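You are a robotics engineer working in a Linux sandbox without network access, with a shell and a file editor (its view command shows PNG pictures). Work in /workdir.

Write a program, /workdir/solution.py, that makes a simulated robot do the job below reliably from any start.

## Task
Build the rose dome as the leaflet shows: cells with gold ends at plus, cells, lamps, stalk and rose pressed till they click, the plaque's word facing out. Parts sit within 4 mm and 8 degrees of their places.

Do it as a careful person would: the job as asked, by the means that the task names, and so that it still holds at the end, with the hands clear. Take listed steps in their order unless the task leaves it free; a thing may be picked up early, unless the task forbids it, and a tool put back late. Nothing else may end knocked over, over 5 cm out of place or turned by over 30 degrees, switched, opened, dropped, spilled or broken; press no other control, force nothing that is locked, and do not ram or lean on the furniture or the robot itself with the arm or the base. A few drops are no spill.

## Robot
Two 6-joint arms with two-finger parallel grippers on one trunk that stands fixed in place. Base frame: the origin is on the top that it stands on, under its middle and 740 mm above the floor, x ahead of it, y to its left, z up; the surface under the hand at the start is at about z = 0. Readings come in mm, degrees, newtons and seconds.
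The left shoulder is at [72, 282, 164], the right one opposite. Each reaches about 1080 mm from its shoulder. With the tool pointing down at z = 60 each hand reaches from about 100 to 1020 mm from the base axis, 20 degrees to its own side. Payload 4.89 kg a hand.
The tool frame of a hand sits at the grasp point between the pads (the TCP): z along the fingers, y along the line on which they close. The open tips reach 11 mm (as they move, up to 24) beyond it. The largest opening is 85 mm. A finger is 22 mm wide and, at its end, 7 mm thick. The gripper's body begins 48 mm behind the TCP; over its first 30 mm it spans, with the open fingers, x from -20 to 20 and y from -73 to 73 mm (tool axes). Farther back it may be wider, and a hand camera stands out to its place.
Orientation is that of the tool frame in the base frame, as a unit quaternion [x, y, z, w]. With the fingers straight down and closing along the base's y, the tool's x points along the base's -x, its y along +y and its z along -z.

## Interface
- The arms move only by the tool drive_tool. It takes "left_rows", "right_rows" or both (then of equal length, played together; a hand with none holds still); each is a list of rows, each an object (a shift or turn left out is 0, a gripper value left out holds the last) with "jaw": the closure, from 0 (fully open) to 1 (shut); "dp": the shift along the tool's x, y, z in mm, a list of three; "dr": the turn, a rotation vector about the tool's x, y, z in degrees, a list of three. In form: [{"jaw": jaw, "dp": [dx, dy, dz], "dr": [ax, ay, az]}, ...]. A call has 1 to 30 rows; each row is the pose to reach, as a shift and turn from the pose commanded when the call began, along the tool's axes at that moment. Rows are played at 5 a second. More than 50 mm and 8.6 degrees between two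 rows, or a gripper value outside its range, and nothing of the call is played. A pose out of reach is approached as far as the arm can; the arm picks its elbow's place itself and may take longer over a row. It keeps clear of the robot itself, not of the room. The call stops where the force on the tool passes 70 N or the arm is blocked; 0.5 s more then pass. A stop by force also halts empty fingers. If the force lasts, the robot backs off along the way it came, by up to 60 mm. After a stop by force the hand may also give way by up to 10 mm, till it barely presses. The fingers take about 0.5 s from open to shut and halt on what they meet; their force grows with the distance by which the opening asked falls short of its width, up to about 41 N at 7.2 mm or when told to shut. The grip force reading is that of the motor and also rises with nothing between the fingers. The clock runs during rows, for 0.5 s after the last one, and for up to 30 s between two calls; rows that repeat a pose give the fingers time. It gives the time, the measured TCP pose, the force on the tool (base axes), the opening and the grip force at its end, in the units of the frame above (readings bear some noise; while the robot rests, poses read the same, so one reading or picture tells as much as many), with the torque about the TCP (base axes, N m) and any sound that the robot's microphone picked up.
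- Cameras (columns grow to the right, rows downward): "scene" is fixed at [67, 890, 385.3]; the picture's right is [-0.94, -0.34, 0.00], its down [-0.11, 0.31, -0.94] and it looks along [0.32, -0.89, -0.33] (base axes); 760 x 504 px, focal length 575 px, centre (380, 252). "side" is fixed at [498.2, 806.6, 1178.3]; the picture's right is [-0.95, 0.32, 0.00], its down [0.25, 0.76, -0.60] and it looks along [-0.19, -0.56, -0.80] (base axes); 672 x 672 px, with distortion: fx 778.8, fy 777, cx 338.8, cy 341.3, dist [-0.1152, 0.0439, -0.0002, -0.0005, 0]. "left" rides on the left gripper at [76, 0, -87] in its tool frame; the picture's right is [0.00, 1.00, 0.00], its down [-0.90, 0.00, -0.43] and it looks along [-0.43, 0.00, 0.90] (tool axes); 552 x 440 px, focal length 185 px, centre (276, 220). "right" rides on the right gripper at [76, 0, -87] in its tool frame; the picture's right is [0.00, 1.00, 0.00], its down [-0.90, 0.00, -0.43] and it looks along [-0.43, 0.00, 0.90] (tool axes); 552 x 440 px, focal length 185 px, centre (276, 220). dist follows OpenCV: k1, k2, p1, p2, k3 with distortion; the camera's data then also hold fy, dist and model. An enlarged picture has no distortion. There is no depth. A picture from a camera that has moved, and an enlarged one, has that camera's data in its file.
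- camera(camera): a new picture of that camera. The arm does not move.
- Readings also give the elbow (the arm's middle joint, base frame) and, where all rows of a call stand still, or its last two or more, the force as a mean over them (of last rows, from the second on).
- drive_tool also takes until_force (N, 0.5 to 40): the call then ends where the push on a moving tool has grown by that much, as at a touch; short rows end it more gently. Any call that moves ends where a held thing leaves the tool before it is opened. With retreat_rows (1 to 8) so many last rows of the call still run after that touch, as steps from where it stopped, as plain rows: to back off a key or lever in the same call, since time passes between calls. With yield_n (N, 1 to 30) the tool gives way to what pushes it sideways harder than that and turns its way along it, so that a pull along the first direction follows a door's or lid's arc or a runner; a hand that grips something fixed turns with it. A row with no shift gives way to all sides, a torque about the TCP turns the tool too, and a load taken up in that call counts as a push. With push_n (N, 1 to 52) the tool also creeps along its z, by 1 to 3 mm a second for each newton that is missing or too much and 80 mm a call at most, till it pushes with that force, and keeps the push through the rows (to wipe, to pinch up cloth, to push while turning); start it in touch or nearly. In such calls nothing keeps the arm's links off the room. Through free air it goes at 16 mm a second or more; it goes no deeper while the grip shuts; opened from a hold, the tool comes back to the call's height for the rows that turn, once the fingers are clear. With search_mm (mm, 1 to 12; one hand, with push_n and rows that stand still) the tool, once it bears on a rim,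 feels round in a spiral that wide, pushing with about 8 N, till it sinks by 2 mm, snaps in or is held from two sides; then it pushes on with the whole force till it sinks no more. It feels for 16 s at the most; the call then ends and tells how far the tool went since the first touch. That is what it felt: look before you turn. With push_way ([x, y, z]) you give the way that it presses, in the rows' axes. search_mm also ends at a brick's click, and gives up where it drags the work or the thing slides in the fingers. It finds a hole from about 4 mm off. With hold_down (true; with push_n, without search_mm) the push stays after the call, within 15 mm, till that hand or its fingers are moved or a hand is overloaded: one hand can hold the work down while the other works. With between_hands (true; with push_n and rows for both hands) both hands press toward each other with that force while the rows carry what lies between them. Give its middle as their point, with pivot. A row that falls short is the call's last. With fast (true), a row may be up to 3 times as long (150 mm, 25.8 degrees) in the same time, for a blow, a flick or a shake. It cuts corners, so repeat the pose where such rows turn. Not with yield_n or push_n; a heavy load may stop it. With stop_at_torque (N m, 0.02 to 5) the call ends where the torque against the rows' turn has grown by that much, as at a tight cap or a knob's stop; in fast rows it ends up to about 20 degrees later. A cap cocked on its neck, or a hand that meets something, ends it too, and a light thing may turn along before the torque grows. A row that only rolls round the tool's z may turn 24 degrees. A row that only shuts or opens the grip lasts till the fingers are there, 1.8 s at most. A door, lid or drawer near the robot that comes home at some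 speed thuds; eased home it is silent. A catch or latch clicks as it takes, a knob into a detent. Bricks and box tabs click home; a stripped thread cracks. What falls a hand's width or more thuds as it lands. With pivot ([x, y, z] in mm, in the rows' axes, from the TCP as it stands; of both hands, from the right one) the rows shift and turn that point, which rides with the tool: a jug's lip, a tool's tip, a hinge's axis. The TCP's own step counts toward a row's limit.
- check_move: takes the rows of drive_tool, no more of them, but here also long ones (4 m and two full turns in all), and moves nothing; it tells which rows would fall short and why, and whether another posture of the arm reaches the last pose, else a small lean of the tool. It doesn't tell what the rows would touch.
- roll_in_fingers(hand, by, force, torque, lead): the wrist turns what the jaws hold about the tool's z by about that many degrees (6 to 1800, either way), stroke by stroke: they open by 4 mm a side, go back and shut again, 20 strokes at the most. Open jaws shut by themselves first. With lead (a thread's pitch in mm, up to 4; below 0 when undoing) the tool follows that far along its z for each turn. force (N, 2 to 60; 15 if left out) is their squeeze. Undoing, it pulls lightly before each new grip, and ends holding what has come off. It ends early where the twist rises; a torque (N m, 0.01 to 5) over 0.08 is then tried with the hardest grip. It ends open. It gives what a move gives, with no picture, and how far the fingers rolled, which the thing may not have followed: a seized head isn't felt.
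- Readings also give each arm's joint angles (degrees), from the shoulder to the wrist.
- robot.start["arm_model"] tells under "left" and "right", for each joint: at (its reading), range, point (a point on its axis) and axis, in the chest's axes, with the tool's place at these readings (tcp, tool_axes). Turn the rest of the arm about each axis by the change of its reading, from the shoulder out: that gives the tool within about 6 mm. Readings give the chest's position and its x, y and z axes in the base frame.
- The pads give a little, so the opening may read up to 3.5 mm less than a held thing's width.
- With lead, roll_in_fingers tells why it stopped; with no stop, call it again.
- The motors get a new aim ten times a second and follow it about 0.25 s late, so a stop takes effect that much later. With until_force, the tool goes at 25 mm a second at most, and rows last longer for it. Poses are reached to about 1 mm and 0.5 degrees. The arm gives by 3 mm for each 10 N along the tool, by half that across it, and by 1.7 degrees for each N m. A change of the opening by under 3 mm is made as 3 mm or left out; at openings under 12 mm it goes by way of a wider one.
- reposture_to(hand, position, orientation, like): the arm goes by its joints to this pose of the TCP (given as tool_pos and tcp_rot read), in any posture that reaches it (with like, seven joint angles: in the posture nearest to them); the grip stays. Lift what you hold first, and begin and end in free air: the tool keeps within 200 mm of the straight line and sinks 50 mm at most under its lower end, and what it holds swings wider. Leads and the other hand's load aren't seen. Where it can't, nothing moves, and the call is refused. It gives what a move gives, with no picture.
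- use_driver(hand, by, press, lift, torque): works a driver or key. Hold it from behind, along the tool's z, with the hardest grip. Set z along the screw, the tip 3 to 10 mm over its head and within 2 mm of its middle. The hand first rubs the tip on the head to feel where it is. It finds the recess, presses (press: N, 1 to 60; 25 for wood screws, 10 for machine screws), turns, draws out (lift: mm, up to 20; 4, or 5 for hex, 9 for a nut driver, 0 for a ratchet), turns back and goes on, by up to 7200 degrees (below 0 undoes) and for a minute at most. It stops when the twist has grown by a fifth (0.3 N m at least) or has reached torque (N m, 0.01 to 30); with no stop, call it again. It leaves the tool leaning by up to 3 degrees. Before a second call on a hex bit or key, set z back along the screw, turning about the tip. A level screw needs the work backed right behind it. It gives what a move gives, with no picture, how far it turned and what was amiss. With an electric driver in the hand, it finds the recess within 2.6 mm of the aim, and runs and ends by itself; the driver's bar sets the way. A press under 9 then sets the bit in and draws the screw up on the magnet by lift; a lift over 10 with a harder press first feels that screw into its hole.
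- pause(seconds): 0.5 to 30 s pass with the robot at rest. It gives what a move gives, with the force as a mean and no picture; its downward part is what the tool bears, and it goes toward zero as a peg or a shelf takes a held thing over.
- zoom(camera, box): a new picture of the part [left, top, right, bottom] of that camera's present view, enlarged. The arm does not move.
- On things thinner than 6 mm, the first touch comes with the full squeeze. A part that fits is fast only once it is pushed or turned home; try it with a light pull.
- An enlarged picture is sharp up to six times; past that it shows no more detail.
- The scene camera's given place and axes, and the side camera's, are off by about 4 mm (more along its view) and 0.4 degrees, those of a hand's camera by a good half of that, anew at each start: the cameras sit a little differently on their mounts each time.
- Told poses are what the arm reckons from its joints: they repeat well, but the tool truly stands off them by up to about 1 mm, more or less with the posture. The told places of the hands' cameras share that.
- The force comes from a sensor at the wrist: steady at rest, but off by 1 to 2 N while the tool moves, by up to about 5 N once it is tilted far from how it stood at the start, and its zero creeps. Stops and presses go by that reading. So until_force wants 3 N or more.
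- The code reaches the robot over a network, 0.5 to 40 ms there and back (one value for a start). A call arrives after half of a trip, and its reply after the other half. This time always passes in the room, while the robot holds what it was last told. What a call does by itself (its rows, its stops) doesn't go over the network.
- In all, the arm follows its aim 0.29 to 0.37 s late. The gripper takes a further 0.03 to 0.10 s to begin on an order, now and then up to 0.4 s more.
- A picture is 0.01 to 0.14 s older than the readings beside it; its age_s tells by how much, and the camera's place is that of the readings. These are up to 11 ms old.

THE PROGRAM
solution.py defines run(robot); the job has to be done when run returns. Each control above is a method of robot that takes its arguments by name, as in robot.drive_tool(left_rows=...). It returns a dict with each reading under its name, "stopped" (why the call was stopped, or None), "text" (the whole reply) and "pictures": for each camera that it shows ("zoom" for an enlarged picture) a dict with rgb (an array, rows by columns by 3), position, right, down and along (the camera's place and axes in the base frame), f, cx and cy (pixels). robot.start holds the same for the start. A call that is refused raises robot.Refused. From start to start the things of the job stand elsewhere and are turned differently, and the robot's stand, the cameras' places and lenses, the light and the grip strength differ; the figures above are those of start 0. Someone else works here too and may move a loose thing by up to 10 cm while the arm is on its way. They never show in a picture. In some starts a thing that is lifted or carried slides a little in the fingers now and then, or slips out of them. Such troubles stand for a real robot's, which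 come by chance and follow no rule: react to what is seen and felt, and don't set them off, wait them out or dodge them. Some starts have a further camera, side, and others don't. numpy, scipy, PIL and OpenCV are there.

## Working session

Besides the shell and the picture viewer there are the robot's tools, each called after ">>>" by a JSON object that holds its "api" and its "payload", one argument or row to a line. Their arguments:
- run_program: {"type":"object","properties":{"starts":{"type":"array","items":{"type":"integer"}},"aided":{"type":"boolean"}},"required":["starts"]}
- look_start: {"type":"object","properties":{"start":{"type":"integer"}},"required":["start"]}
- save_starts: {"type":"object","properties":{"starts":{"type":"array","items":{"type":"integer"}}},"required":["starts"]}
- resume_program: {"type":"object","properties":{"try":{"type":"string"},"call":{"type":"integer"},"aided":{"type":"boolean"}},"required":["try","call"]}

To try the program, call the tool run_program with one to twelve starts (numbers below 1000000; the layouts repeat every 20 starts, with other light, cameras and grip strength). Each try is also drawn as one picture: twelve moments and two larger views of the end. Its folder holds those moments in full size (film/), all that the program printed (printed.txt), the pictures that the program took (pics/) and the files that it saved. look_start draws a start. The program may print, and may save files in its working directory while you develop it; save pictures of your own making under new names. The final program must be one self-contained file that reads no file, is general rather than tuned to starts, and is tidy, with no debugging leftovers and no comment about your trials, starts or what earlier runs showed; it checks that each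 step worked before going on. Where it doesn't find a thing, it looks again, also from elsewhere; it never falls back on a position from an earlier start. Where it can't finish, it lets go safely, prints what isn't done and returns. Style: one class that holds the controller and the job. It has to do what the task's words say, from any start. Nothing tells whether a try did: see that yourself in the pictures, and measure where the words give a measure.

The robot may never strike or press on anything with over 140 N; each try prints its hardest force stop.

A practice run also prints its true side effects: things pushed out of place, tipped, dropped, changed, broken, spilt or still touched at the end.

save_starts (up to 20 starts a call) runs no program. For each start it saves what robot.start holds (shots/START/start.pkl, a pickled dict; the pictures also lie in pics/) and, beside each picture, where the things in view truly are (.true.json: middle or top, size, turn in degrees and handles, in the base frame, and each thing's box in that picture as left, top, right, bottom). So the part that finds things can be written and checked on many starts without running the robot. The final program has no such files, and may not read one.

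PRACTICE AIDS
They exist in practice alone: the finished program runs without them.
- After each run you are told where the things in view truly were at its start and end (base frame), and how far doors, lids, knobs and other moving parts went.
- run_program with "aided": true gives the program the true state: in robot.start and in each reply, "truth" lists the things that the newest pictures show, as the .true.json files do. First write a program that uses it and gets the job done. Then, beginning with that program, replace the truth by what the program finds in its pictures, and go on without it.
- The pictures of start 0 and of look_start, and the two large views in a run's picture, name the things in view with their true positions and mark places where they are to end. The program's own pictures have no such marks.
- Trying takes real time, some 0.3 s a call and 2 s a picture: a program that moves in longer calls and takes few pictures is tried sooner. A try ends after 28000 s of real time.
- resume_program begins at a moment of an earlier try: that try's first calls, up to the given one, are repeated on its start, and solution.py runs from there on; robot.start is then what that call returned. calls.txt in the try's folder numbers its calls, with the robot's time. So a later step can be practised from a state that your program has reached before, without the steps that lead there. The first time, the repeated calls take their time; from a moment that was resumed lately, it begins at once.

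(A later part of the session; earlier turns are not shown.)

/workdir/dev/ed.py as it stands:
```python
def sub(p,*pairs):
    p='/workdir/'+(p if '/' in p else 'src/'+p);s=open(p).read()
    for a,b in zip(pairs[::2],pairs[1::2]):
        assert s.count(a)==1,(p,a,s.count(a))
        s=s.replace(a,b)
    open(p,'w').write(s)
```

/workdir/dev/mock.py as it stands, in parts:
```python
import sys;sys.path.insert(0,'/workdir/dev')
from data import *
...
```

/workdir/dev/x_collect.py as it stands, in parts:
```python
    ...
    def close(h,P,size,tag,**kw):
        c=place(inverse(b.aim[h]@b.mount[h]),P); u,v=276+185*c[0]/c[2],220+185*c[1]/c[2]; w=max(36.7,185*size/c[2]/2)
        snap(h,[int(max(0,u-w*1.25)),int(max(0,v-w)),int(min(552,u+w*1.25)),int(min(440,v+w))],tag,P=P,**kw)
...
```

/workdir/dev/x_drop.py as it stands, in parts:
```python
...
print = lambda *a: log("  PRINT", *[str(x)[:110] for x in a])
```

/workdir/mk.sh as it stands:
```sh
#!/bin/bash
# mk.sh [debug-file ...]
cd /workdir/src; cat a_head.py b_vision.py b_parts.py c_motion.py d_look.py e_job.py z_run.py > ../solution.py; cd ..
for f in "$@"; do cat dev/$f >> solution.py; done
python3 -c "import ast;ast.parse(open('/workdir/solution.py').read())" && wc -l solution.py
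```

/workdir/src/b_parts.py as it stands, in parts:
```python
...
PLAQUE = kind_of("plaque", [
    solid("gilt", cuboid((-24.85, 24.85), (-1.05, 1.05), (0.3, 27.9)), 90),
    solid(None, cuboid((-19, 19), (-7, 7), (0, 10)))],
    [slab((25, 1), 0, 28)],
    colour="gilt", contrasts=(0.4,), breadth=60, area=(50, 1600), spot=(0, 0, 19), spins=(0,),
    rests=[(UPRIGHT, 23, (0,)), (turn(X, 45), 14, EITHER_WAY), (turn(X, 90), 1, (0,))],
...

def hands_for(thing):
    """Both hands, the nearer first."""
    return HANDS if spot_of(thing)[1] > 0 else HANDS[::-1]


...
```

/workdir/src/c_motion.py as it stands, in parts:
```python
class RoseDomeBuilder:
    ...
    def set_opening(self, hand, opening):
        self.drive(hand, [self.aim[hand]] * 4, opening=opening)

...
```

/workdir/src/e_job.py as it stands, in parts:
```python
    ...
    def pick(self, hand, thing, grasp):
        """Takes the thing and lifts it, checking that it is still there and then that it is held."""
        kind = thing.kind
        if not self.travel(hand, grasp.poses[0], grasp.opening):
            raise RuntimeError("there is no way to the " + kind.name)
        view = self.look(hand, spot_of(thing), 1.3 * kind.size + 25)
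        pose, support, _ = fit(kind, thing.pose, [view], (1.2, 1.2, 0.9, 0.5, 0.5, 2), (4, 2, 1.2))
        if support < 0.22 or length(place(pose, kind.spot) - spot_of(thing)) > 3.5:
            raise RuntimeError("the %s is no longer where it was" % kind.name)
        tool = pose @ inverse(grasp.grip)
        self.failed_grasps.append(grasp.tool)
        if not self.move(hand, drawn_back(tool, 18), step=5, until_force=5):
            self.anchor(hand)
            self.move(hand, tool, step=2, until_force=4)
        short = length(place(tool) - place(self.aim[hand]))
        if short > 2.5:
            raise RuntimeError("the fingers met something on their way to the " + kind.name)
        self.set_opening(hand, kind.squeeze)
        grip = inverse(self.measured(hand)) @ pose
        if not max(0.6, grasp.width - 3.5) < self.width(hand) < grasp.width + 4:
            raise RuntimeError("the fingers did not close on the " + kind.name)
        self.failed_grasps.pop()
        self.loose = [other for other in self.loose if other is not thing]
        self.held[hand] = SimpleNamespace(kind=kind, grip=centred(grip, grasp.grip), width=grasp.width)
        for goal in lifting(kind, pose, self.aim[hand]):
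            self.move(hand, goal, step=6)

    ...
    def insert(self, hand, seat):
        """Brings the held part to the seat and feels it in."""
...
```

```bash
cd /workdir; cp -r src src_bak7; cat > /tmp/e1.py <<'EOF'
import sys; sys.path.insert(0,'/workdir/dev')
from ed import sub
sub('e_job.py', """        self.set_opening(hand, kind.squeeze)
        grip =""", """        for opening in closing(grasp):
            self.set_opening(hand, opening)
        grip =""")
sub('b_parts.py', '''def hands_for(thing):''', '''def closing(grasp):
    """The openings by which the fingers close. Their tips swing down as they do, so a flat plaque is taken in stages."""
    if grasp.kind is PLAQUE and grasp.width > PLAQUE.width:
        return np.linspace(grasp.opening, grasp.width - 9, 5)[1:]
    return [grasp.kind.squeeze]


def hands_for(thing):''')
EOF
python3 /tmp/e1.py; ./mk.sh; cat src/b_vision.py; cat src/z_run.py
```

```text
1590 solution.py

# ---------------------------------------------------------------- pictures

def ramp(value, low, high):
    return np.clip((value - low) / (high - low), 0, 1)


# Each colour field rises by about 1 on entering that colour. u = log(R/G), v = log(G/B), b = log(brightness).
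FIELDS = {
    "blue": lambda u, v, b: ramp(-u - v, -0.2, 0.55),
    "green": lambda u, v, b: ramp(0.3 * v - u, -0.08, 0.25),
    "leaf": lambda u, v, b: FIELDS["green"](u, v, b) * (1 + ramp(v - u, 0.68, 0.88)),
    "brass": lambda u, v, b: ramp(v - np.maximum(0, u - 0.42), 0.25, 0.6) * ramp(u, -0.14, -0.06),
    "gilt": lambda u, v, b: np.maximum(FIELDS["brass"](u, v, b), ramp(v - 1.4 * abs(u), 0.03, 0.15) * ramp(u, -0.1, -0.04)),
    "red": lambda u, v, b: np.maximum(ramp(u - v, 0.35, 1.0), ramp(b - 0.4 * u, 3.3, 2.7)),
    "walnut": lambda u, v, b: 2.0 * np.clip(u - v, -0.1, 0.3) - 0.7 * b,
    "redwood": lambda u, v, b: ramp(u - v, 0.06, 0.2),
    "pine": lambda u, v, b: ramp(u + v, 0.15, 0.4),
    "white": lambda u, v, b: b - 2.0 * np.clip(u + v, 0.0, 0.5),
    "dark": lambda u, v, b: -1.3 * b,
    "light": lambda u, v, b: 1.3 * b,
}
TABLE_TINT = np.array([1.185, 1.0, 0.78])


def camera_pose(picture):
    return frame(picture["position"], picture["along"], picture["right"])


def white_balance(rgb):
    """Gains that give the wood, which fills most of an overview, its usual tint."""
    pixels = rgb[::5, ::5].reshape(-1, 3) + 1.0
    pixels = pixels[(pixels.max(1) < 245) & (pixels.sum(1) > np.percentile(pixels.sum(1), 25))]
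    return TABLE_TINT / np.median(pixels / pixels[:, 1:2], axis=0)


def stitched(tiles):
    """One picture from equally enlarged parts of one camera's view."""
    cx, cy = (max(tile[key] for tile in tiles) for key in ("cx", "cy"))
    height, width = tiles[0]["rgb"].shape[:2]
    size = (width + int(max(cx - tile["cx"] for tile in tiles)), height + int(max(cy - tile["cy"] for tile in tiles)))
    rgb = np.zeros((size[1], size[0], 3), np.uint8)
    for tile in tiles:
        offset = np.float32([[1, 0, cx - tile["cx"]], [0, 1, cy - tile["cy"]]])
        rgb = cv2.warpAffine(tile["rgb"], offset, size, rgb, cv2.INTER_LINEAR, cv2.BORDER_TRANSPARENT)
    return dict(tiles[0], rgb=rgb, cx=cx, cy=cy)


def make_view(picture, gains, camera, masks=()):
    """A picture as colour coordinates, with its camera's pose. masks: (points, is a gap) of what hides parts of it."""
    red, green, blue = np.log(cv2.GaussianBlur(picture["rgb"].astype(np.float32), (0, 0), 1.0) * np.float32(gains) + 10).T
    view = SimpleNamespace(colour=((red - green).T, (green - blue).T, ((red + green + blue) / 3).T), fields={},
                           camera=camera, f=picture["f"], centre=np.array([picture["cx"], picture["cy"]]) - 0.5,
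                           free=np.ones(red.T.shape, np.uint8))
    for points, gap in masks:
        cv2.fillConvexPoly(view.free, cv2.convexHull(project(view, points).astype(np.int32)), int(gap))
    return view


def field(view, colour):
    if colour not in view.fields:
        view.fields[colour] = np.ascontiguousarray(FIELDS[colour](*view.colour), np.float32)
    return view.fields[colour]


def project(view, points):
    seen = place(inverse(view.camera), points)
    return view.centre + view.f * seen[..., :2] / np.maximum(seen[..., 2:], 1.0)


def sight(view, pixels):
    flat = (np.asarray(pixels, float) - view.centre) / view.f
    return np.concatenate([flat, np.ones_like(flat[..., :1])], -1) @ view.camera[:3, :3].T


def on_level(view, pixels, height):
    way = sight(view, pixels)
    return place(view.camera) + way * (height - view.camera[2, 3]) / np.minimum(way[..., 2:], -1e-3)


def sample(image, pixels):
    pixels = np.asarray(pixels, np.float32)
    grid = pixels.reshape(-1, pixels.shape[-2], 2)
    return cv2.remap(image, grid, None, cv2.INTER_LINEAR, borderMode=cv2.BORDER_REPLICATE).reshape(pixels.shape[:-1])


def in_sight(view, pixels):
    inside = ((pixels > 2) & (pixels < np.array(view.free.shape[::-1]) - 3)).all(-1)
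    return inside & (sample(view.free, pixels) > 0)


# ---------------------------------------------------------------- fitting models to pictures

def contour(kind, pose, view):
    """Points of the model's visible outlines: (shape, point, pixel, outward normal) for each shape."""
    eye = place(inverse(pose), place(view.camera))
    hulls = []
    for shape in kind.shapes:
        pixels = project(view, place(pose, shape.points))
        order = cv2.convexHull(pixels.astype(np.float32), returnPoints=False)[:, 0]
        corners = pixels[order]
        sides = np.roll(corners, -1, 0) - corners
        hulls.append((shape.points[order], corners, sides, unit(sides[:, ::-1] * (1, -1))))
    for shape, (points, corners, sides, normals) in zip(kind.shapes, hulls):
        if shape.colour is None or (shape.flat and eye[2] < points[0, 2]):
            continue
        run = np.concatenate([[0], np.cumsum(length(sides))])
        at = (np.arange(shape.count) + 0.5) * run[-1] / shape.count
        side = np.minimum(np.searchsorted(run, at, "right") - 1, len(sides) - 1)
        share = ((at - run[side]) / np.maximum(length(sides[side]), 1e-6))[:, None]
        local = points[side] * (1 - share) + np.roll(points, -1, 0)[side] * share
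        pixels = project(view, place(pose, local))
        shown = in_sight(view, pixels)
        for other, (_, rim, _, outward) in zip(kind.shapes, hulls):
            if other is not shape and not other.flat:
                inside = (pixels @ outward.T - (rim * outward).sum(1)).max(1) < 1.5
                nearer = (eye[2] - local[:, 2]) * (other.points[:, 2].mean() - local[:, 2]) > 0
                shown &= ~(inside & (nearer | (other.colour == shape.colour and not shape.flat)))
        if shown.any():
            yield shape, place(pose, local[shown]), pixels[shown], normals[side][shown]


def falls(shape, view, lines):
    """How sharply the shape's colour ends along lines of pixels. Green before green shows by shading and richness."""
    fall = lambda profile: (profile[:, :-4] + profile[:, 1:-3] - profile[:, 3:-1] - profile[:, 4:]) / 2
    profile = shape.sign * sample(field(view, shape.colour), lines)
    if shape.colour != "green":
        return fall(profile)
    shading = 0.4 * np.tanh(2.5 * abs(fall(sample(field(view, "light"), lines))))
    richness = 0.35 * fall(sample(field(view, "leaf"), lines))
    return np.maximum(fall(profile), np.maximum(shading, richness) * np.minimum(profile[:, :-4], profile[:, 4:]))


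def edges(kind, pose, view, span):
    """Looks for the model's edges within the span. Rows: point, normal of the edge's plane, gap, weight, found."""
    rows = [np.zeros((0, 9))]
    for shape, points, pixels, normals in contour(kind, pose, view):
        size = place(inverse(view.camera), points)[:, 2] / view.f
        half = int(np.clip(span / size.mean(), 4, 18)) + 3
        step = max(1.0, span / size.mean() / 18)
        offsets = np.arange(-half, half + 1) * step
        fall = falls(shape, view, pixels[:, None] + offsets[:, None] * normals[:, None])
        best = 1 + np.argmax(fall[:, 1:-1] * np.exp(-0.5 * (offsets[3:-3] / offsets[-3]) ** 2), axis=1)
        before, peak, after = (fall[np.arange(len(best)), best + k] for k in (-1, 0, 1))
        fine = np.clip((after - before) / np.maximum(2 * (2 * peak - before - after), 1e-6), -1, 1)
        found = pixels + (offsets[2:-2][best] + fine * step)[:, None] * normals
        plane = unit(np.cross(sight(view, found + normals[:, ::-1] * (-1, 1)), sight(view, found)))
        gap = -((points - place(view.camera)) * plane).sum(1)
        strength = ramp(peak, 0.06, 0.3) * (peak >= np.maximum(before, after))
        noise = np.hypot(shape.slack, size)
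        rows.append(np.column_stack([points, plane, gap, 1 / noise, strength]))
    return np.vstack(rows)


def fit(kind, seed, views, spread, spans=(8, 5, 3, 2, 1.2), mount=None):
    """Fits the model's pose to the views. spread: how far each of the six coordinates may stray from the seed.

    With mount (the like for the camera), the cameras' common error is fitted too and the views are corrected.
    Returns the pose, the share of the outline that the pictures bear out, and the cameras' correction.
    """
    pose, correction, rows = seed, np.eye(4), np.zeros((0, 9))
    stiffness = 1 / np.square(np.concatenate([spread, mount or ()]))
    moved = np.zeros(len(stiffness))
    for span in spans:
        middle = place(pose, kind.spot)
        matches = [edges(kind, pose, view, span) for view in views]
        rows = np.vstack(matches)
        if len(rows) < 12:
            return pose, 0.0, correction
        point, plane, gap, weight, strength = rows[:, :3], rows[:, 3:6], rows[:, 6], rows[:, 7], rows[:, 8]
        slopes = np.hstack([plane, np.radians(np.cross(point - middle, plane))])
        if mount:
            slopes = np.hstack([slopes, np.vstack([
                -np.hstack([m[:, 3:6] @ v.camera[:3, :3],
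                            np.radians(np.cross(m[:, :3] - place(v.camera), m[:, 3:6])) @ v.camera[:3, :3]])
                for m, v in zip(matches, views)])])
        change = np.zeros(len(moved))
        for scale in span * np.array([0.8, 0.5, 0.3, 0.2, 0.15]):
            miss = (gap - slopes @ change) / np.hypot(scale, 1 / weight)
            trust = 0.2 * strength * weight ** 2 / (1 + miss ** 2) ** 2
            change = np.linalg.solve(slopes.T * trust @ slopes + np.diag(stiffness), slopes.T * trust @ gap - stiffness * moved)
        moved += change
        pose = shift(middle + change[:3]) @ turn(change[3:6]) @ shift(-middle) @ pose
        if mount:
            nudge = shift(change[6:9]) @ turn(change[9:])
            correction = correction @ nudge
            for view in views:
                view.camera = view.camera @ nudge
        rows[:, 6] -= slopes @ change
    return pose, float(np.mean(rows[:, 8] * np.exp(-0.125 * (rows[:, 6] * rows[:, 7]) ** 2))), correction


def blobs(kind, view):
    """Outlines of the patches that stand out in the part's colour."""
    size = view.camera[2, 3] / view.f
    box = lambda mm: np.ones((int(mm / size) | 1,) * 2, np.uint8)
    relief = cv2.morphologyEx(field(view, kind.colour), cv2.MORPH_TOPHAT, box(kind.breadth))
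    for contrast in kind.contrasts:
        mask = cv2.morphologyEx((relief > contrast).astype(np.uint8) & view.free, cv2.MORPH_CLOSE, box(kind.bridge))
        for outline in cv2.findContours(mask, cv2.RETR_LIST, cv2.CHAIN_APPROX_NONE)[0]:
            if len(outline) > 12 and cv2.contourArea(outline, oriented=True) < 0:
                yield outline


def overlap(kind, pose, view, outline):
    """How well the pieces that give the part its colour cover the outlined patch."""
    model, seen = np.zeros((2,) + view.free.shape, np.uint8)
    for index in kind.marked:
        hull = cv2.convexHull(np.round(project(view, place(pose, kind.shapes[index].points))).astype(np.int32))
        cv2.fillConvexPoly(model, hull, 1)
    cv2.drawContours(seen, [outline], 0, 1, -1)
    return np.count_nonzero(model & seen) / max(np.count_nonzero((model | seen) & view.free), 1)


def seeds(kind, view, outline, level):
    """The poses at rest in which the part could make the outlined patch."""
    moments = cv2.moments(outline)
    if moments["m00"] < 8:
        return
    pixel = np.array([moments["m10"], moments["m01"]]) / moments["m00"]
    for attitude, height, yaws in kind.rests:
        spot = on_level(view, pixel, height + level)
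        way = sight(view, pixel)
        area = moments["m00"] * (length(spot - place(view.camera)) / view.f) ** 2 / length(way) ** 3
        if kind.area[0] < area < kind.area[1]:
            flat = on_level(view, outline[:, 0], spot[2])[:, :2]
            long = bearing(np.linalg.eigh(np.cov(flat.T))[1][:, 1])
            for yaw in yaws:
                yield shift(spot) @ turn(Z, long + yaw) @ attitude @ shift(-np.array(kind.spot))


def detect(kind, views, allowed, level):
    """The things of this kind that the views show lying at about that level, the surest first."""
    found = []
    for outline in blobs(kind, views[0]):
        spread = kind.spread if len(views) > 1 else np.minimum(kind.spread, (20, 20, 3, 6, 6, 40))
        rate = lambda result: (result[1] * overlap(kind, result[0], views[0], outline) ** 0.5, result[0])
        rough = [rate(fit(kind, seed, views, spread, (12, 8, 4)))
                 for seed in seeds(kind, views[0], outline, level) if allowed(place(seed, kind.spot))]
        rough.sort(key=lambda entry: -entry[0])
        fine = [rate(fit(kind, pose, views, spread, (4, 3, 2, 1.2))) for _, pose in rough[:3]]
        found += [max(fine, key=lambda entry: entry[0])] if fine else []
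    things = []
    for score, pose in sorted(found, key=lambda entry: -entry[0]):
        if all(length(place(pose, kind.spot) - place(other.pose, kind.spot)) > 10 for other in things):
            things.append(SimpleNamespace(kind=kind, pose=pose, score=score))
    return things


def locate(panel, views, xs, ys):
    """Searches the table for a large rectangular panel that faces the robot."""
    around = np.linspace(-1, 1, 12)
    ring = np.vstack([cuboid(around, (-1, 1), (0,)), cuboid((-1, 1), around, (0,))])
    grid = cuboid(xs, ys, (0,))[:, None]
    best = (-np.inf, None)
    for yaw in range(-30, 31, 3):
        rims = [grid + place(turn(Z, yaw) @ panel.face, ring * (np.append(panel.half, 0) + rim)) for rim in (-5, 5)]
        score = np.zeros(len(grid))
        for view in views:
            inner, outer = (project(view, rim) for rim in rims)
            step = sample(field(view, panel.colour), inner) - sample(field(view, panel.colour), outer)
            score += (np.clip(step, -0.4, 0.4) * (in_sight(view, inner) & in_sight(view, outer))).sum(1)
        if score.max() > best[0]:
            best = (score.max(), shift(grid[score.argmax(), 0]) @ turn(Z, yaw))
    return best[1]


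def brightness(view, pose, points):
    return sample(field(view, "light"), project(view, place(pose, points))[None])[0]


def run(robot):
    RoseDomeBuilder(robot).build()
```

```bash
cd /workdir; cat dev/x_plaque.py; cat dev/x_drop.py | head -60; ./mk.sh x_debug.py x_drop.py x_plaque.py; cd /tmp/w_start1 && python3 -c "exec(open('/workdir/solution.py').read())"
```

```text
# ======== development only: the plaque alone, let fall ========
_c2 = RoseDomeBuilder.carry_out
def _only(self, step):
    if step.kind is not PLAQUE: return
    _c2(self, step)
    for c in ("scene",) + HANDS:
        self.robot.camera(camera=c)
        for t in _STATE.truth:
            if t["name"] == TAGS["plaque"]: log("  @@ END", place(inverse(self.base.pose), t["centre"]), "tilt", t["tilt"], "dyaw", wrap(t["yaw"] - bearing(self.base.pose[:3, 0]))); return
RoseDomeBuilder.carry_out = _only
PLAN = lambda i, name: "carry"
ATTEMPTS = 12

_ts = RoseDomeBuilder.take_stock
def _t(self):
    _ts(self)
RoseDomeBuilder.take_stock = _t
_wrap("laying_grasp", show=lambda g: g and "price %.1f tilt %.0f" % (g.price, angle_between(g.tool[:3, 2], -Z)))
# ======== development only: parts are let fall on purpose, to practise the recovery ========
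import os as _os
_N = int(_os.getcwd().split("start")[-1])
_MODES = ("hover", "overhead", "lift", "carry", "rim")
_DROP = SimpleNamespace(step=None, mode=None)
ATTEMPTS = 9
def _tell(b, kind, what):
    b.robot.camera(camera="scene"); T = list(_STATE.truth)
    for c in HANDS:
        b.robot.camera(camera=c); T += _STATE.truth
    seen = {(tuple(t["centre"]), t["tilt"], t["yaw"]) for t in T if t["name"] == TAGS[kind.name]}
    log("  @@", what, kind.name, ["%s r%.0f tilt %s" % (place(inverse(b.base.pose), c), length(place(inverse(b.base.pose), c)[:2]), tilt) for c, tilt, _ in seen])
def _drop(b, hand, poses=None, first=0):
    kind = b.held[hand].kind; mode, _DROP.mode = _DROP.mode, None
    poses = poses or [b.aim[hand]] * 4
    jaw = float(np.clip(1 - (b.width(hand) + 14) / WIDEST, 0, 1))
    rows = [dict(r, jaw=jaw) if i >= first else r for i, r in enumerate(b.rows(hand, poses))]
    b.reply = b.robot.drive_tool(**{hand + "_rows": rows}); b.aim[hand] = b.measured(hand)
    b.robot.pause(seconds=3); b.held[hand] = None
    _tell(b, kind, "DROP " + mode)
    raise RuntimeError("let fall on purpose: " + kind.name)
_co = RoseDomeBuilder.carry_out
def _c(self, step):
    i = next(k for k, s in enumerate(self.steps) if s is step)
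    if getattr(step, "seen", False): log("  @@ look back", step.kind.name); return _co(self, step)
    step.seen = True
    _DROP.mode = PLAN(i, step.kind.name)
    try: _co(self, step); log("  @@ ok", step.kind.name)
    except RuntimeError as e:
        log("  @@ FAILED", e); _tell(self, step.kind, "left")
        if step.kind in (DECK, STALK): raise
RoseDomeBuilder.carry_out = _c
_hv = RoseDomeBuilder.hover
def _h(self, hand, seat):
    held = self.held[hand]
    if _DROP.mode == "lift": _drop(self, hand)
    if _DROP.mode in ("carry", "overhead"):
        way = self.placing(hand, held, self.base.pose @ seat, leeway=2)
        route = self.route(hand, raised(way.poses[0], OVERHEAD), self.width(hand))
        if route and _DROP.mode == "carry" and len(route) > 7:
            n = len(route) // 2
            if n > 3: self.drive(hand, route[:n - 3])
            _drop(self, hand, route[max(0, n - 3):n + 3], 2)
        if route: self.drive(hand, route + [route[-1]]); _drop(self, hand)
    way = _hv(self, hand, seat)
    if _DROP.mode == "hover": self.move(hand, shift(2, 2, 0) @ self.aim[hand]); _drop(self, hand)
    if _DROP.mode == "rim":
        self.move(hand, shift(2.5, 2.5, 0) @ raised(way.tool, held.kind.entry + 5), step=5, until_force=4); _drop(self, hand)
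    return way
RoseDomeBuilder.hover = _h
PLAN = lambda i, name: _MODES[(i + _N) % 5] if name in ("collar", "rose", "plaque") else None
print = lambda *a: log("  PRINT", *[str(x)[:110] for x in a])
1773 solution.py
```

>>> {"api": "run_program", "payload": {
  "starts": [212,205,214],
  "aided": true
}}

```text
start 212: the program ran to its end; ended at 971 s after 772 calls; force stops 0; side effects: none; picture: runs/056_start212/film.png
truly, at the start (base frame, mm): dome base middle [303.0, 7.0, 15.0], turned 72.0 degrees; moss deck middle [382.0, 360.0, 17.0], turned 80.0 degrees; rose leaf collar middle [325.0, -388.0, 17.0], turned 56.0 degrees; brass plaque middle [252.0, -332.0, 22.0], turned -80.0 degrees; clear dome middle [433.0, -228.0, 88.0], turned -4.0 degrees; battery cell middle [204.0, 313.0, 15.0], turned -83.0 degrees; battery cell middle [215.0, 224.0, 15.0], turned -83.0 degrees; lamp plug middle [422.0, 160.0, 7.0], turned 102.0 degrees; lamp plug middle [381.0, 209.0, 15.0], turned 36.0 degrees; rose stalk middle [311.0, -205.0, 48.0], turned -80.0 degrees; velvet rose head middle [237.0, -196.0, 35.0], turned -74.0 degrees; rose dome leaflet middle [636.0, -10.0, 133.0], turned -91.0 degrees; rose dome trimmings board middle [348.0, -274.0, 11.0], turned -80.0 degrees; rose dome parts board middle [317.0, 281.0, 10.0], turned -83.0 degrees
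truly, at the end (base frame, mm): dome base middle [303.0, 7.0, 15.0], turned 72.0 degrees; moss deck middle [382.0, 360.0, 17.0], turned 80.0 degrees; rose leaf collar middle [325.0, -388.0, 17.0], turned 56.0 degrees; brass plaque middle [364.0, -217.0, 32.0], turned 154.0 degrees; clear dome middle [433.0, -228.0, 88.0], turned -4.0 degrees; battery cell middle [204.0, 313.0, 15.0], turned -83.0 degrees; battery cell middle [215.0, 224.0, 15.0], turned -83.0 degrees; lamp plug middle [422.0, 160.0, 7.0], turned 102.0 degrees; lamp plug middle [381.0, 209.0, 15.0], turned 36.0 degrees; rose stalk middle [311.0, -205.0, 48.0], turned -80.0 degrees; velvet rose head middle [237.0, -196.0, 35.0], turned -74.0 degrees

start 205: the program ran to its end; ended at 595 s after 378 calls; force stops 0; side effects: none; picture: runs/056_start205/film.png
truly, at the start (base frame, mm): dome base middle [326.0, -58.0, 15.0], turned 113.0 degrees; moss deck middle [414.0, 320.0, 17.0], turned -6.0 degrees; rose leaf collar middle [285.0, -365.0, 17.0], turned -90.0 degrees; brass plaque middle [205.0, -370.0, 22.0], turned -90.0 degrees; clear dome middle [450.0, -379.0, 88.0], turned 6.0 degrees; battery cell middle [208.0, 281.0, 15.0], turned -92.0 degrees; battery cell middle [204.0, 191.0, 15.0], turned -92.0 degrees; lamp plug middle [398.0, 151.0, 15.0], turned -47.0 degrees; lamp plug middle [245.0, 333.0, 15.0], turned 66.0 degrees; rose stalk middle [285.0, -255.0, 48.0], turned -90.0 degrees; velvet rose head middle [103.0, -229.0, 27.0], turned 83.0 degrees; rose dome leaflet middle [585.0, -45.0, 133.0], turned -90.0 degrees; rose dome parts board middle [314.0, 232.0, 10.0], turned -92.0 degrees; rose dome trimmings board middle [310.0, -330.0, 11.0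], turned -90.0 degrees
truly, at the end (base frame, mm): dome base middle [326.0, -58.0, 15.0], turned 113.0 degrees; moss deck middle [414.0, 320.0, 17.0], turned -6.0 degrees; rose leaf collar middle [285.0, -364.0, 17.0], turned -90.0 degrees; brass plaque middle [362.0, -263.0, 9.0], turned -107.0 degrees; clear dome middle [450.0, -378.0, 88.0], turned 6.0 degrees; battery cell middle [208.0, 281.0, 15.0], turned -92.0 degrees; battery cell middle [204.0, 191.0, 15.0], turned -92.0 degrees; lamp plug middle [398.0, 151.0, 15.0], turned -47.0 degrees; lamp plug middle [245.0, 333.0, 15.0], turned 66.0 degrees; rose stalk middle [285.0, -254.0, 48.0], turned -90.0 degrees; velvet rose head middle [103.0, -229.0, 27.0], turned 83.0 degrees

start 214: the program ran to its end; ended at 223 s after 167 calls; force stops 0; side effects: none; picture: runs/056_start214/film.png
truly, at the start (base frame, mm): dome base middle [334.0, -32.0, 15.0], turned -170.0 degrees; moss deck middle [462.0, 362.0, 17.0], turned 54.0 degrees; rose leaf collar middle [388.0, -238.0, 17.0], turned -16.0 degrees; brass plaque middle [182.0, -312.0, 22.0], turned -94.0 degrees; clear dome middle [430.0, -374.0, 86.0], turned 75.0 degrees; battery cell middle [205.0, 367.0, 15.0], turned -91.0 degrees; battery cell middle [203.0, 277.0, 15.0], turned -91.0 degrees; lamp plug middle [234.0, 207.0, 15.0], turned 4.0 degrees; lamp plug middle [242.0, 388.0, 15.0], turned 134.0 degrees; rose stalk middle [270.0, -203.0, 48.0], turned -94.0 degrees; velvet rose head middle [188.0, -154.0, 35.0], turned 142.0 degrees; rose dome leaflet middle [591.0, 8.0, 133.0], turned -90.0 degrees; rose dome trimmings board middle [290.0, -279.0, 11.0], turned -94.0 degrees; rose dome parts board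 middle [313.0, 319.0, 10.0], turned -91.0 degrees
truly, at the end (base frame, mm): dome base middle [334.0, -33.0, 15.0], turned -171.0 degrees; moss deck middle [462.0, 362.0, 17.0], turned 54.0 degrees; rose leaf collar middle [388.0, -238.0, 17.0], turned -16.0 degrees; brass plaque middle [322.0, 38.0, 20.0], turned -171.0 degrees; clear dome middle [430.0, -374.0, 86.0], turned 75.0 degrees; battery cell middle [205.0, 367.0, 15.0], turned -91.0 degrees; battery cell middle [203.0, 277.0, 15.0], turned -91.0 degrees; lamp plug middle [234.0, 207.0, 15.0], turned 4.0 degrees; lamp plug middle [242.0, 388.0, 15.0], turned 134.0 degrees; rose stalk middle [270.0, -203.0, 48.0], turned -94.0 degrees; velvet rose head middle [188.0, -154.0, 35.0], turned 142.0 degrees
```

```bash
cd /workdir; for s in 212 205 214; do echo "=== $s"; grep -v -E "^    (#|check)|^  -> [a-z]+\[|update_things" runs/056_start$s/log.txt | grep -E "@@|PRINT|set_down|drag|pick plaque|-> price|force" | cut -c1-170 | tail -50; done
```

```text
=== 212
  -> price 3.5 open 14 tilt 20 az -80
  #77 pick plaque sup 0.96 moved [-0.2 -0.  -0.1] [0.2 0.  0.2] [ 251.6 -331.4   21.8] err [-0.4  0.6 -0.2] tilt 0.2/0 dyaw -0.0
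  @@ DROP carry plaque ['[-193.4 -141.4   32. ] r240 tilt 90']
  PRINT Trying again: let fall on purpose: plaque
  PRINT Trying again: the plaque is not where it seemed to be
  PRINT Trying again: the plaque is not where it seemed to be
  PRINT Trying again: the plaque is not where it seemed to be
  PRINT Trying again: the plaque is not where it seemed to be
  PRINT Trying again: the plaque is not where it seemed to be
  PRINT Trying again: the plaque is not where it seemed to be
  PRINT Trying again: the plaque is not where it seemed to be
  PRINT Trying again: the plaque is not where it seemed to be
  PRINT Trying again: the plaque is not where it seemed to be
  PRINT Trying again: no plaque is to be seen
  PRINT Trying again: the plaque is not where it seemed to be
  @@ FAILED the plaque could not be fitted
  @@ left plaque ['[-193.4 -141.4   32. ] r240 tilt 90']
  @@ END [-193.4 -141.4   32. ] tilt 90 dyaw 82.16
  PRINT Not fitted: cell, cell, deck, lamp, lamp, stalk, collar, rose, plaque, dome
=== 205
  -> price 5.1 open 14 tilt 36 az 90
  #72 pick plaque sup 0.84 moved [ 0. -0.  0.] [ 0. -0.  0.] [ 204.6 -370.2   22.2] err [-0.4 -0.2  0.2] tilt 0.0/0 dyaw -0.3
  @@ DROP carry plaque ['[-205.6   34.1    9. ] r208 tilt 90']
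  PRINT Trying again: let fall on purpose: plaque
#138 t183 r154 drag right plaque
#163 t226 r197 drag right plaque
#188 t268 r238 drag right plaque
#213 t310 r281 drag right plaque
#238 t352 r324 drag right plaque
#264 t396 r369 drag right plaque
#289 t439 r413 drag right plaque
#314 t482 r457 drag right plaque
#339 t524 r502 drag right plaque
#364 t567 r546 drag right plaque
  @@ FAILED the plaque could not be fitted
  @@ left plaque ['[-202.8   33.     9. ] r205 tilt 90']
  @@ END [-202.8   33.     9. ] tilt 90 dyaw 140.21
  PRINT Not fitted: cell, cell, deck, lamp, lamp, stalk, collar, rose, plaque, dome
=== 214
  -> price 3.5 open 14 tilt 28 az 86
  #68 pick plaque sup 0.82 moved [ 0.1 -0.4  0.2] [ 0.   0.  -0.1] [ 182.7 -311.6   21.8] err [ 0.7  0.4 -0.2] tilt 0.0/0 dyaw 0.2
  @@ DROP carry plaque ['[110.2 119.2  16. ] r162 tilt 55']
  PRINT Trying again: let fall on purpose: plaque
  -> price 3.7 open 62 tilt 11 az 145
  #139 pick plaque sup 0.79 moved [0.3 0.2 0.5] [ 0.   0.2 -0.1] [ 248.6 -181.9   16.7] err [0.6 0.1 0.7] tilt 56.4/55 dyaw 0.8
  @@ ok plaque
  @@ END [  0.1 -85.2  20.2] tilt 3 dyaw -0.47
  PRINT Not fitted: cell, cell, deck, lamp, lamp, stalk, collar, rose, dome
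```

```bash
cd /workdir; sed -n '657,662p' runs/055_start212/calls.txt | cut -c1-250; sed -n '662,667p' runs/055_start205/calls.txt | cut -c1-250; cat > solution.py <<'EOF'
import numpy as np
def run(robot):
    for o in np.linspace(62, 41, 5)[1:]:
        r = robot.drive_tool(right_rows=[{"jaw": float(1 - o / 85)}] * 4)
        print(o, r["right_width"], r["right_contact_force"], r["right_tool_pos"], r["stopped"])
EOF
```

```text
657 856.3 s zoom
658 858.4 s drive_tool
659 861.2 s drive_tool
660 862.1 s drive_tool
661 863.7 s drive_tool
662 865.5 s drive_tool
662 856.9 s zoom
663 858.9 s drive_tool
664 861.8 s drive_tool
665 862.6 s drive_tool
666 864.8 s drive_tool
667 866.8 s drive_tool
```

>>> {"api": "resume_program", "payload": {
  "try": "055_start212",
  "call": 659
}}

```text
start 212: the program ran to its end; ended at 867 s after 4 calls; force stops 0; side effects: dome right is still touched; dome plaque is still touched; picture: runs/057_start212/film.png
truly, at the start (base frame, mm): dome base middle [303.0, 7.0, 15.0], turned 72.0 degrees; moss deck middle [382.0, 360.0, 17.0], turned 80.0 degrees; rose leaf collar middle [325.0, -388.0, 17.0], turned 56.0 degrees; brass plaque middle [252.0, -332.0, 22.0], turned -80.0 degrees; clear dome middle [433.0, -228.0, 88.0], turned -4.0 degrees; battery cell middle [204.0, 313.0, 15.0], turned -83.0 degrees; battery cell middle [215.0, 224.0, 15.0], turned -83.0 degrees; lamp plug middle [422.0, 160.0, 7.0], turned 102.0 degrees; lamp plug middle [381.0, 209.0, 15.0], turned 36.0 degrees; rose stalk middle [311.0, -205.0, 48.0], turned -80.0 degrees; velvet rose head middle [237.0, -196.0, 35.0], turned -74.0 degrees; rose dome leaflet middle [636.0, -10.0, 133.0], turned -91.0 degrees; rose dome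 trimmings board middle [348.0, -274.0, 11.0], turned -80.0 degrees; rose dome parts board middle [317.0, 281.0, 10.0], turned -83.0 degrees
truly, at the end (base frame, mm): dome base middle [302.0, 7.0, 15.0], turned 72.0 degrees; moss deck middle [289.0, 11.0, 33.0], turned -108.0 degrees; rose leaf collar middle [289.0, 11.0, 63.0], turned 72.0 degrees; brass plaque middle [380.0, -342.0, 9.0], turned 0.0 degrees; clear dome middle [433.0, -228.0, 88.0], turned -4.0 degrees; battery cell middle [315.0, 2.0, 14.0], turned 72.0 degrees; battery cell middle [262.0, 20.0, 13.0], turned 72.0 degrees; lamp plug middle [300.0, 45.0, 35.0], turned -105.0 degrees; lamp plug middle [278.0, -23.0, 35.0], turned 84.0 degrees; rose stalk middle [289.0, 11.0, 58.0], turned -57.0 degrees; velvet rose head middle [289.0, 11.0, 112.0], turned -62.0 degrees; rose dome trimmings board middle [349.0, -274.0, 10.0], turned -80.0 degrees; rose dome leaflet middle [636.0, -10.0, 133.0], turned -91.0 degrees
56.75 57.0 [-0.7, -2.4, 3.1] [380.3, -357.2, 30.6] None
51.5 51.4 [-2.1, -3.1, 7.3] [380.3, -358.0, 31.0] None
46.25 50.0 [-2.0, -2.0, 6.8] [380.4, -357.9, 31.5] None
41.0 50.0 [-2.4, -2.8, 8.2] [380.5, -357.8, 31.5] None
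```

>>> {"api": "resume_program", "payload": {
  "try": "055_start205",
  "call": 664
}}

```text
start 205: the program ran to its end; ended at 868 s after 4 calls; force stops 0; side effects: dome right is still touched; dome plaque is still touched; picture: runs/058_start205/film.png
truly, at the start (base frame, mm): dome base middle [326.0, -58.0, 15.0], turned 113.0 degrees; moss deck middle [414.0, 320.0, 17.0], turned -6.0 degrees; rose leaf collar middle [285.0, -365.0, 17.0], turned -90.0 degrees; brass plaque middle [205.0, -370.0, 22.0], turned -90.0 degrees; clear dome middle [450.0, -379.0, 88.0], turned 6.0 degrees; battery cell middle [208.0, 281.0, 15.0], turned -92.0 degrees; battery cell middle [204.0, 191.0, 15.0], turned -92.0 degrees; lamp plug middle [398.0, 151.0, 15.0], turned -47.0 degrees; lamp plug middle [245.0, 333.0, 15.0], turned 66.0 degrees; rose stalk middle [285.0, -255.0, 48.0], turned -90.0 degrees; velvet rose head middle [103.0, -229.0, 27.0], turned 83.0 degrees; rose dome leaflet middle [585.0, -45.0, 133.0], turned -90.0 degrees; rose dome parts board middle [314.0, 232.0, 10.0], turned -92.0 degrees; rose dome trimmings board middle [310.0, -330.0, 11.0], turned -90.0 degrees
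truly, at the end (base frame, mm): dome base middle [326.0, -59.0, 15.0], turned 113.0 degrees; moss deck middle [314.0, -64.0, 33.0], turned -67.0 degrees; rose leaf collar middle [314.0, -64.0, 63.0], turned -67.0 degrees; brass plaque middle [339.0, -203.0, 7.0], turned 171.0 degrees; clear dome middle [450.0, -379.0, 88.0], turned 6.0 degrees; battery cell middle [339.0, -53.0, 14.0], turned 113.0 degrees; battery cell middle [288.0, -75.0, 14.0], turned 113.0 degrees; lamp plug middle [327.0, -97.0, 35.0], turned 21.0 degrees; lamp plug middle [300.0, -31.0, 35.0], turned 47.0 degrees; rose stalk middle [314.0, -64.0, 57.0], turned -68.0 degrees; velvet rose head middle [314.0, -63.0, 110.0], turned 46.0 degrees; rose dome trimmings board middle [310.0, -330.0, 10.0], turned -90.0 degrees; rose dome leaflet middle [585.0, -45.0, 133.0], turned -90.0 degrees; rose dome parts board middle [315.0, 232.0, 10.0], turned -92.0 degrees
56.75 57.5 [-0.6, -1.2, 2.4] [335.9, -214.7, 31.4] None
51.5 52.1 [-1.9, -1.3, 6.5] [335.7, -214.5, 32.2] None
46.25 50.0 [0.7, -2.7, 7.0] [335.9, -214.3, 32.7] None
41.0 50.0 [-2.5, -0.8, 8.2] [335.8, -214.4, 32.7] None
```

```bash
cd /workdir; ./mk.sh; cp -r src src_bak8; cd /tmp/w_start1 && python3 -c "exec(open('/workdir/solution.py').read())" && echo ok; cd /workdir; grep -n -i -E "truth|debug|open\(|pickle|log\(" solution.py; md5sum solution.py
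```

```text
1590 solution.py
ok
168:# Each colour field rises by about 1 on entering that colour. u = log(R/G), v = log(G/B), b = log(brightness).
211:    red, green, blue = np.log(cv2.GaussianBlur(picture["rgb"].astype(np.float32), (0, 0), 1.0) * np.float32(gains) + 10).T
45e42ab478a07e0fc07db3504c5bf0ce  solution.py
```

>>> {"api": "run_program", "payload": {
  "starts": [300,301,302,303,304,305]
}}

```text
start 300: the program ran to its end; ended at 775 s after 586 calls; force stops 0; side effects: none; picture: runs/059_start300/film.png
truly, at the start (base frame, mm): dome base middle [279.0, 19.0, 15.0], turned -63.0 degrees; moss deck middle [434.0, 261.0, 16.0], turned -2.0 degrees; rose leaf collar middle [355.0, -336.0, 17.0], turned -135.0 degrees; brass plaque middle [255.0, -270.0, 22.0], turned -90.0 degrees; clear dome middle [494.0, -249.0, 88.0], turned -31.0 degrees; battery cell middle [212.0, 399.0, 15.0], turned -81.0 degrees; battery cell middle [226.0, 310.0, 15.0], turned -81.0 degrees; lamp plug middle [342.0, 391.0, 15.0], turned 46.0 degrees; lamp plug middle [354.0, 335.0, 15.0], turned 91.0 degrees; rose stalk middle [335.0, -155.0, 48.0], turned -90.0 degrees; velvet rose head middle [224.0, -167.0, 35.0], turned 142.0 degrees; rose dome leaflet middle [629.0, 70.0, 133.0], turned -90.0 degrees; rose dome trimmings board middle [360.0, -230.0, 11.0], turned -90.0 degrees; rose dome parts board middle [327.0, 371.0, 10.0], turned -81.0 degrees
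truly, at the end (base frame, mm): dome base middle [279.0, 20.0, 15.0], turned -63.0 degrees; moss deck middle [292.0, 25.0, 33.0], turned -63.0 degrees; rose leaf collar middle [291.0, 26.0, 64.0], turned -64.0 degrees; brass plaque middle [215.0, -13.0, 20.0], turned -63.0 degrees; clear dome middle [291.0, 26.0, 104.0], turned 10.0 degrees; battery cell middle [266.0, 13.0, 13.0], turned -63.0 degrees; battery cell middle [316.0, 39.0, 13.0], turned -63.0 degrees; lamp plug middle [307.0, -6.0, 36.0], turned 159.0 degrees; lamp plug middle [275.0, 58.0, 35.0], turned 58.0 degrees; rose stalk middle [291.0, 26.0, 58.0], turned -88.0 degrees; velvet rose head middle [291.0, 26.0, 112.0], turned 154.0 degrees
Trying again: the lamp is no longer where it was
The rose dome is built.

start 301: the program ran to its end; ended at 852 s after 678 calls; force stops 1, the hardest at 70 N; side effects: none; picture: runs/059_start301/film.png
truly, at the start (base frame, mm): dome base middle [354.0, 51.0, 15.0], turned 114.0 degrees; moss deck middle [514.0, 370.0, 17.0], turned -87.0 degrees; rose leaf collar middle [343.0, -262.0, 17.0], turned -92.0 degrees; brass plaque middle [263.0, -265.0, 22.0], turned -92.0 degrees; clear dome middle [471.0, -268.0, 88.0], turned -132.0 degrees; battery cell middle [256.0, 410.0, 15.0], turned -96.0 degrees; battery cell middle [246.0, 320.0, 15.0], turned -96.0 degrees; lamp plug middle [356.0, 414.0, 15.0], turned -137.0 degrees; lamp plug middle [337.0, 262.0, 15.0], turned 119.0 degrees; rose stalk middle [346.0, -152.0, 48.0], turned -92.0 degrees; velvet rose head middle [126.0, -207.0, 27.0], turned -137.0 degrees; rose dome leaflet middle [640.0, 66.0, 133.0], turned -89.0 degrees; rose dome parts board middle [359.0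, 353.0, 10.0], turned -96.0 degrees; rose dome trimmings board middle [369.0, -228.0, 11.0], turned -92.0 degrees
truly, at the end (base frame, mm): dome base middle [355.0, 51.0, 15.0], turned 114.0 degrees; moss deck middle [343.0, 45.0, 33.0], turned 114.0 degrees; rose leaf collar middle [343.0, 47.0, 63.0], turned -68.0 degrees; brass plaque middle [422.0, 81.0, 20.0], turned 114.0 degrees; clear dome middle [343.0, 45.0, 104.0], turned -91.0 degrees; battery cell middle [368.0, 57.0, 14.0], turned 114.0 degrees; battery cell middle [317.0, 34.0, 13.0], turned 114.0 degrees; lamp plug middle [328.0, 79.0, 35.0], turned 66.0 degrees; lamp plug middle [357.0, 13.0, 35.0], turned 23.0 degrees; rose stalk middle [342.0, 46.0, 58.0], turned -90.0 degrees; velvet rose head middle [343.0, 47.0, 113.0], turned -128.0 degrees
Trying again: the deck is not where it seemed to be
Trying again: the left hand was stopped: stopped in row 17 (left hand): the force on the tool passed its limit at 70 N (the readings are from after the stop); the commanded pose is now the measured one
The rose dome is built.

start 302: the program ran to its end; ended at 806 s after 611 calls; force stops 0; side effects: none; picture: runs/059_start302/film.png
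truly, at the start (base frame, mm): dome base middle [279.0, 108.0, 15.0], turned -100.0 degrees; moss deck middle [502.0, 457.0, 17.0], turned 136.0 degrees; rose leaf collar middle [317.0, -308.0, 9.0], turned -179.0 degrees; clear dome middle [432.0, -133.0, 88.0], turned 170.0 degrees; battery cell middle [263.0, 428.0, 15.0], turned -90.0 degrees; battery cell middle [263.0, 338.0, 15.0], turned -90.0 degrees; lamp plug middle [402.0, 528.0, 7.0], turned 110.0 degrees; lamp plug middle [455.0, 241.0, 7.0], turned -178.0 degrees; rose stalk middle [335.0, -105.0, 48.0], turned -90.0 degrees; velvet rose head middle [118.0, -61.0, 27.0], turned 104.0 degrees; rose dome leaflet middle [636.0, 58.0, 133.0], turned -90.0 degrees; rose dome trimmings board middle [360.0, -180.0, 11.0], turned -90.0 degrees; rose dome parts board middle [372.0, 383.0, 10.0], turned -90.0 degrees
truly, at the end (base frame, mm): dome base middle [280.0, 108.0, 15.0], turned -100.0 degrees; moss deck middle [293.0, 105.0, 33.0], turned 80.0 degrees; rose leaf collar middle [293.0, 106.0, 63.0], turned -102.0 degrees; brass plaque middle [207.0, 120.0, 20.0], turned -100.0 degrees; clear dome middle [294.0, 106.0, 104.0], turned -154.0 degrees; battery cell middle [265.0, 110.0, 14.0], turned -100.0 degrees; battery cell middle [321.0, 101.0, 14.0], turned -99.0 degrees; lamp plug middle [287.0, 70.0, 35.0], turned -112.0 degrees; lamp plug middle [299.0, 141.0, 35.0], turned 6.0 degrees; rose stalk middle [293.0, 106.0, 57.0], turned -72.0 degrees; velvet rose head middle [293.0, 106.0, 111.0], turned 95.0 degrees
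The rose dome is built.

start 303: the program ran to its end; ended at 906 s after 703 calls; force stops 0; side effects: none; picture: runs/059_start303/film.png
truly, at the start (base frame, mm): dome base middle [265.0, 89.0, 15.0], turned 36.0 degrees; moss deck middle [431.0, 309.0, 17.0], turned -177.0 degrees; rose leaf collar middle [291.0, -288.0, 17.0], turned -99.0 degrees; brass plaque middle [255.0, -270.0, 22.0], turned -90.0 degrees; clear dome middle [434.0, -309.0, 88.0], turned 9.0 degrees; battery cell middle [246.0, 443.0, 15.0], turned -100.0 degrees; battery cell middle [231.0, 354.0, 15.0], turned -100.0 degrees; lamp plug middle [294.0, 465.0, 15.0], turned 38.0 degrees; lamp plug middle [359.0, 393.0, 15.0], turned 66.0 degrees; rose stalk middle [335.0, -155.0, 48.0], turned -90.0 degrees; velvet rose head middle [182.0, -210.0, 27.0], turned -63.0 degrees; rose dome leaflet middle [632.0, -10.0, 133.0], turned -88.0 degrees; rose dome trimmings board middle [360.0, -230.0, 11.0], turned -90.0 degrees
truly, at the end (base frame, mm): dome base middle [264.0, 89.0, 15.0], turned 36.0 degrees; moss deck middle [256.0, 101.0, 33.0], turned -144.0 degrees; rose leaf collar middle [256.0, 100.0, 63.0], turned -144.0 degrees; brass plaque middle [306.0, 30.0, 20.0], turned 36.0 degrees; clear dome middle [256.0, 101.0, 104.0], turned 59.0 degrees; battery cell middle [272.0, 78.0, 14.0], turned 37.0 degrees; battery cell middle [239.0, 123.0, 14.0], turned 36.0 degrees; lamp plug middle [285.0, 122.0, 35.0], turned -179.0 degrees; lamp plug middle [227.0, 79.0, 35.0], turned 66.0 degrees; rose stalk middle [256.0, 100.0, 57.0], turned -70.0 degrees; velvet rose head middle [256.0, 100.0, 111.0], turned 177.0 degrees
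Trying again: the fingers met something on their way to the lamp
Trying again: the rose is not where it seemed to be
The rose dome is built.

start 304: the program ran to its end; ended at 1359 s after 998 calls; force stops 0; side effects: none; picture: runs/059_start304/film.png
truly, at the start (base frame, mm): dome base middle [255.0, 84.0, 15.0], turned -84.0 degrees; moss deck middle [401.0, 447.0, 17.0], turned 27.0 degrees; rose leaf collar middle [291.0, -349.0, 15.0], turned 113.0 degrees; brass plaque middle [221.0, -262.0, 22.0], turned -92.0 degrees; clear dome middle [423.0, -248.0, 88.0], turned 176.0 degrees; battery cell middle [251.0, 385.0, 15.0], turned -90.0 degrees; battery cell middle [251.0, 295.0, 15.0], turned -90.0 degrees; lamp plug middle [282.0, 400.0, 15.0], turned -117.0 degrees; lamp plug middle [512.0, 279.0, 15.0], turned -121.0 degrees; rose stalk middle [305.0, -149.0, 48.0], turned -92.0 degrees; velvet rose head middle [221.0, -182.0, 35.0], turned -40.0 degrees; rose dome leaflet middle [630.0, 33.0, 133.0], turned -90.0 degrees; rose dome trimmings board middle [327.0, -225.0, 11.0], turned -92.0 degrees; rose dome parts board middle [360.0, 340.0, 10.0], turned -90.0 degrees
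truly, at the end (base frame, mm): dome base middle [394.0, -393.0, 20.0], turned -134.0 degrees; moss deck middle [404.0, -404.0, 37.0], turned -134.0 degrees; rose leaf collar middle [291.0, -350.0, 15.0], turned 113.0 degrees; brass plaque middle [221.0, -262.0, 22.0], turned -92.0 degrees; clear dome middle [423.0, -248.0, 88.0], turned 176.0 degrees; battery cell middle [383.0, -383.0, 19.0], turned -134.0 degrees; battery cell middle [423.0, -421.0, 16.0], turned -134.0 degrees; lamp plug middle [428.0, -378.0, 41.0], turned -73.0 degrees; lamp plug middle [378.0, -429.0, 38.0], turned -57.0 degrees; rose stalk middle [397.0, -465.0, 35.0], turned -168.0 degrees; velvet rose head middle [221.0, -182.0, 35.0], turned -40.0 degrees
Trying again: the base is not to be seen
Trying again: the base is not to be seen
Giving up: the stalk could not be fitted
Not fitted: stalk, collar, rose, plaque, dome

start 305: the program ran to its end; ended at 711 s after 568 calls; force stops 0; side effects: none; picture: runs/059_start305/film.png
truly, at the start (base frame, mm): dome base middle [326.0, -58.0, 15.0], turned 113.0 degrees; moss deck middle [414.0, 320.0, 17.0], turned -6.0 degrees; rose leaf collar middle [285.0, -365.0, 17.0], turned -90.0 degrees; brass plaque middle [205.0, -370.0, 22.0], turned -90.0 degrees; clear dome middle [450.0, -379.0, 88.0], turned 6.0 degrees; battery cell middle [208.0, 281.0, 15.0], turned -92.0 degrees; battery cell middle [204.0, 191.0, 15.0], turned -92.0 degrees; lamp plug middle [398.0, 151.0, 15.0], turned -47.0 degrees; lamp plug middle [245.0, 333.0, 15.0], turned 66.0 degrees; rose stalk middle [285.0, -255.0, 48.0], turned -90.0 degrees; velvet rose head middle [103.0, -229.0, 27.0], turned 83.0 degrees; rose dome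 leaflet middle [585.0, -45.0, 133.0], turned -90.0 degrees; rose dome trimmings board middle [310.0, -330.0, 11.0], turned -90.0 degrees; rose dome parts board middle [314.0, 232.0, 10.0], turned -92.0 degrees
truly, at the end (base frame, mm): dome base middle [324.0, -61.0, 15.0], turned 112.0 degrees; moss deck middle [311.0, -67.0, 33.0], turned -67.0 degrees; rose leaf collar middle [311.0, -67.0, 63.0], turned -67.0 degrees; brass plaque middle [390.0, -33.0, 20.0], turned 112.0 degrees; clear dome middle [312.0, -67.0, 104.0], turned 59.0 degrees; battery cell middle [337.0, -55.0, 13.0], turned 113.0 degrees; battery cell middle [285.0, -77.0, 14.0], turned 112.0 degrees; lamp plug middle [325.0, -99.0, 35.0], turned 42.0 degrees; lamp plug middle [297.0, -33.0, 35.0], turned 38.0 degrees; rose stalk middle [311.0, -66.0, 57.0], turned -67.0 degrees; velvet rose head middle [311.0, -66.0, 112.0], turned 46.0 degrees
The rose dome is built.
```

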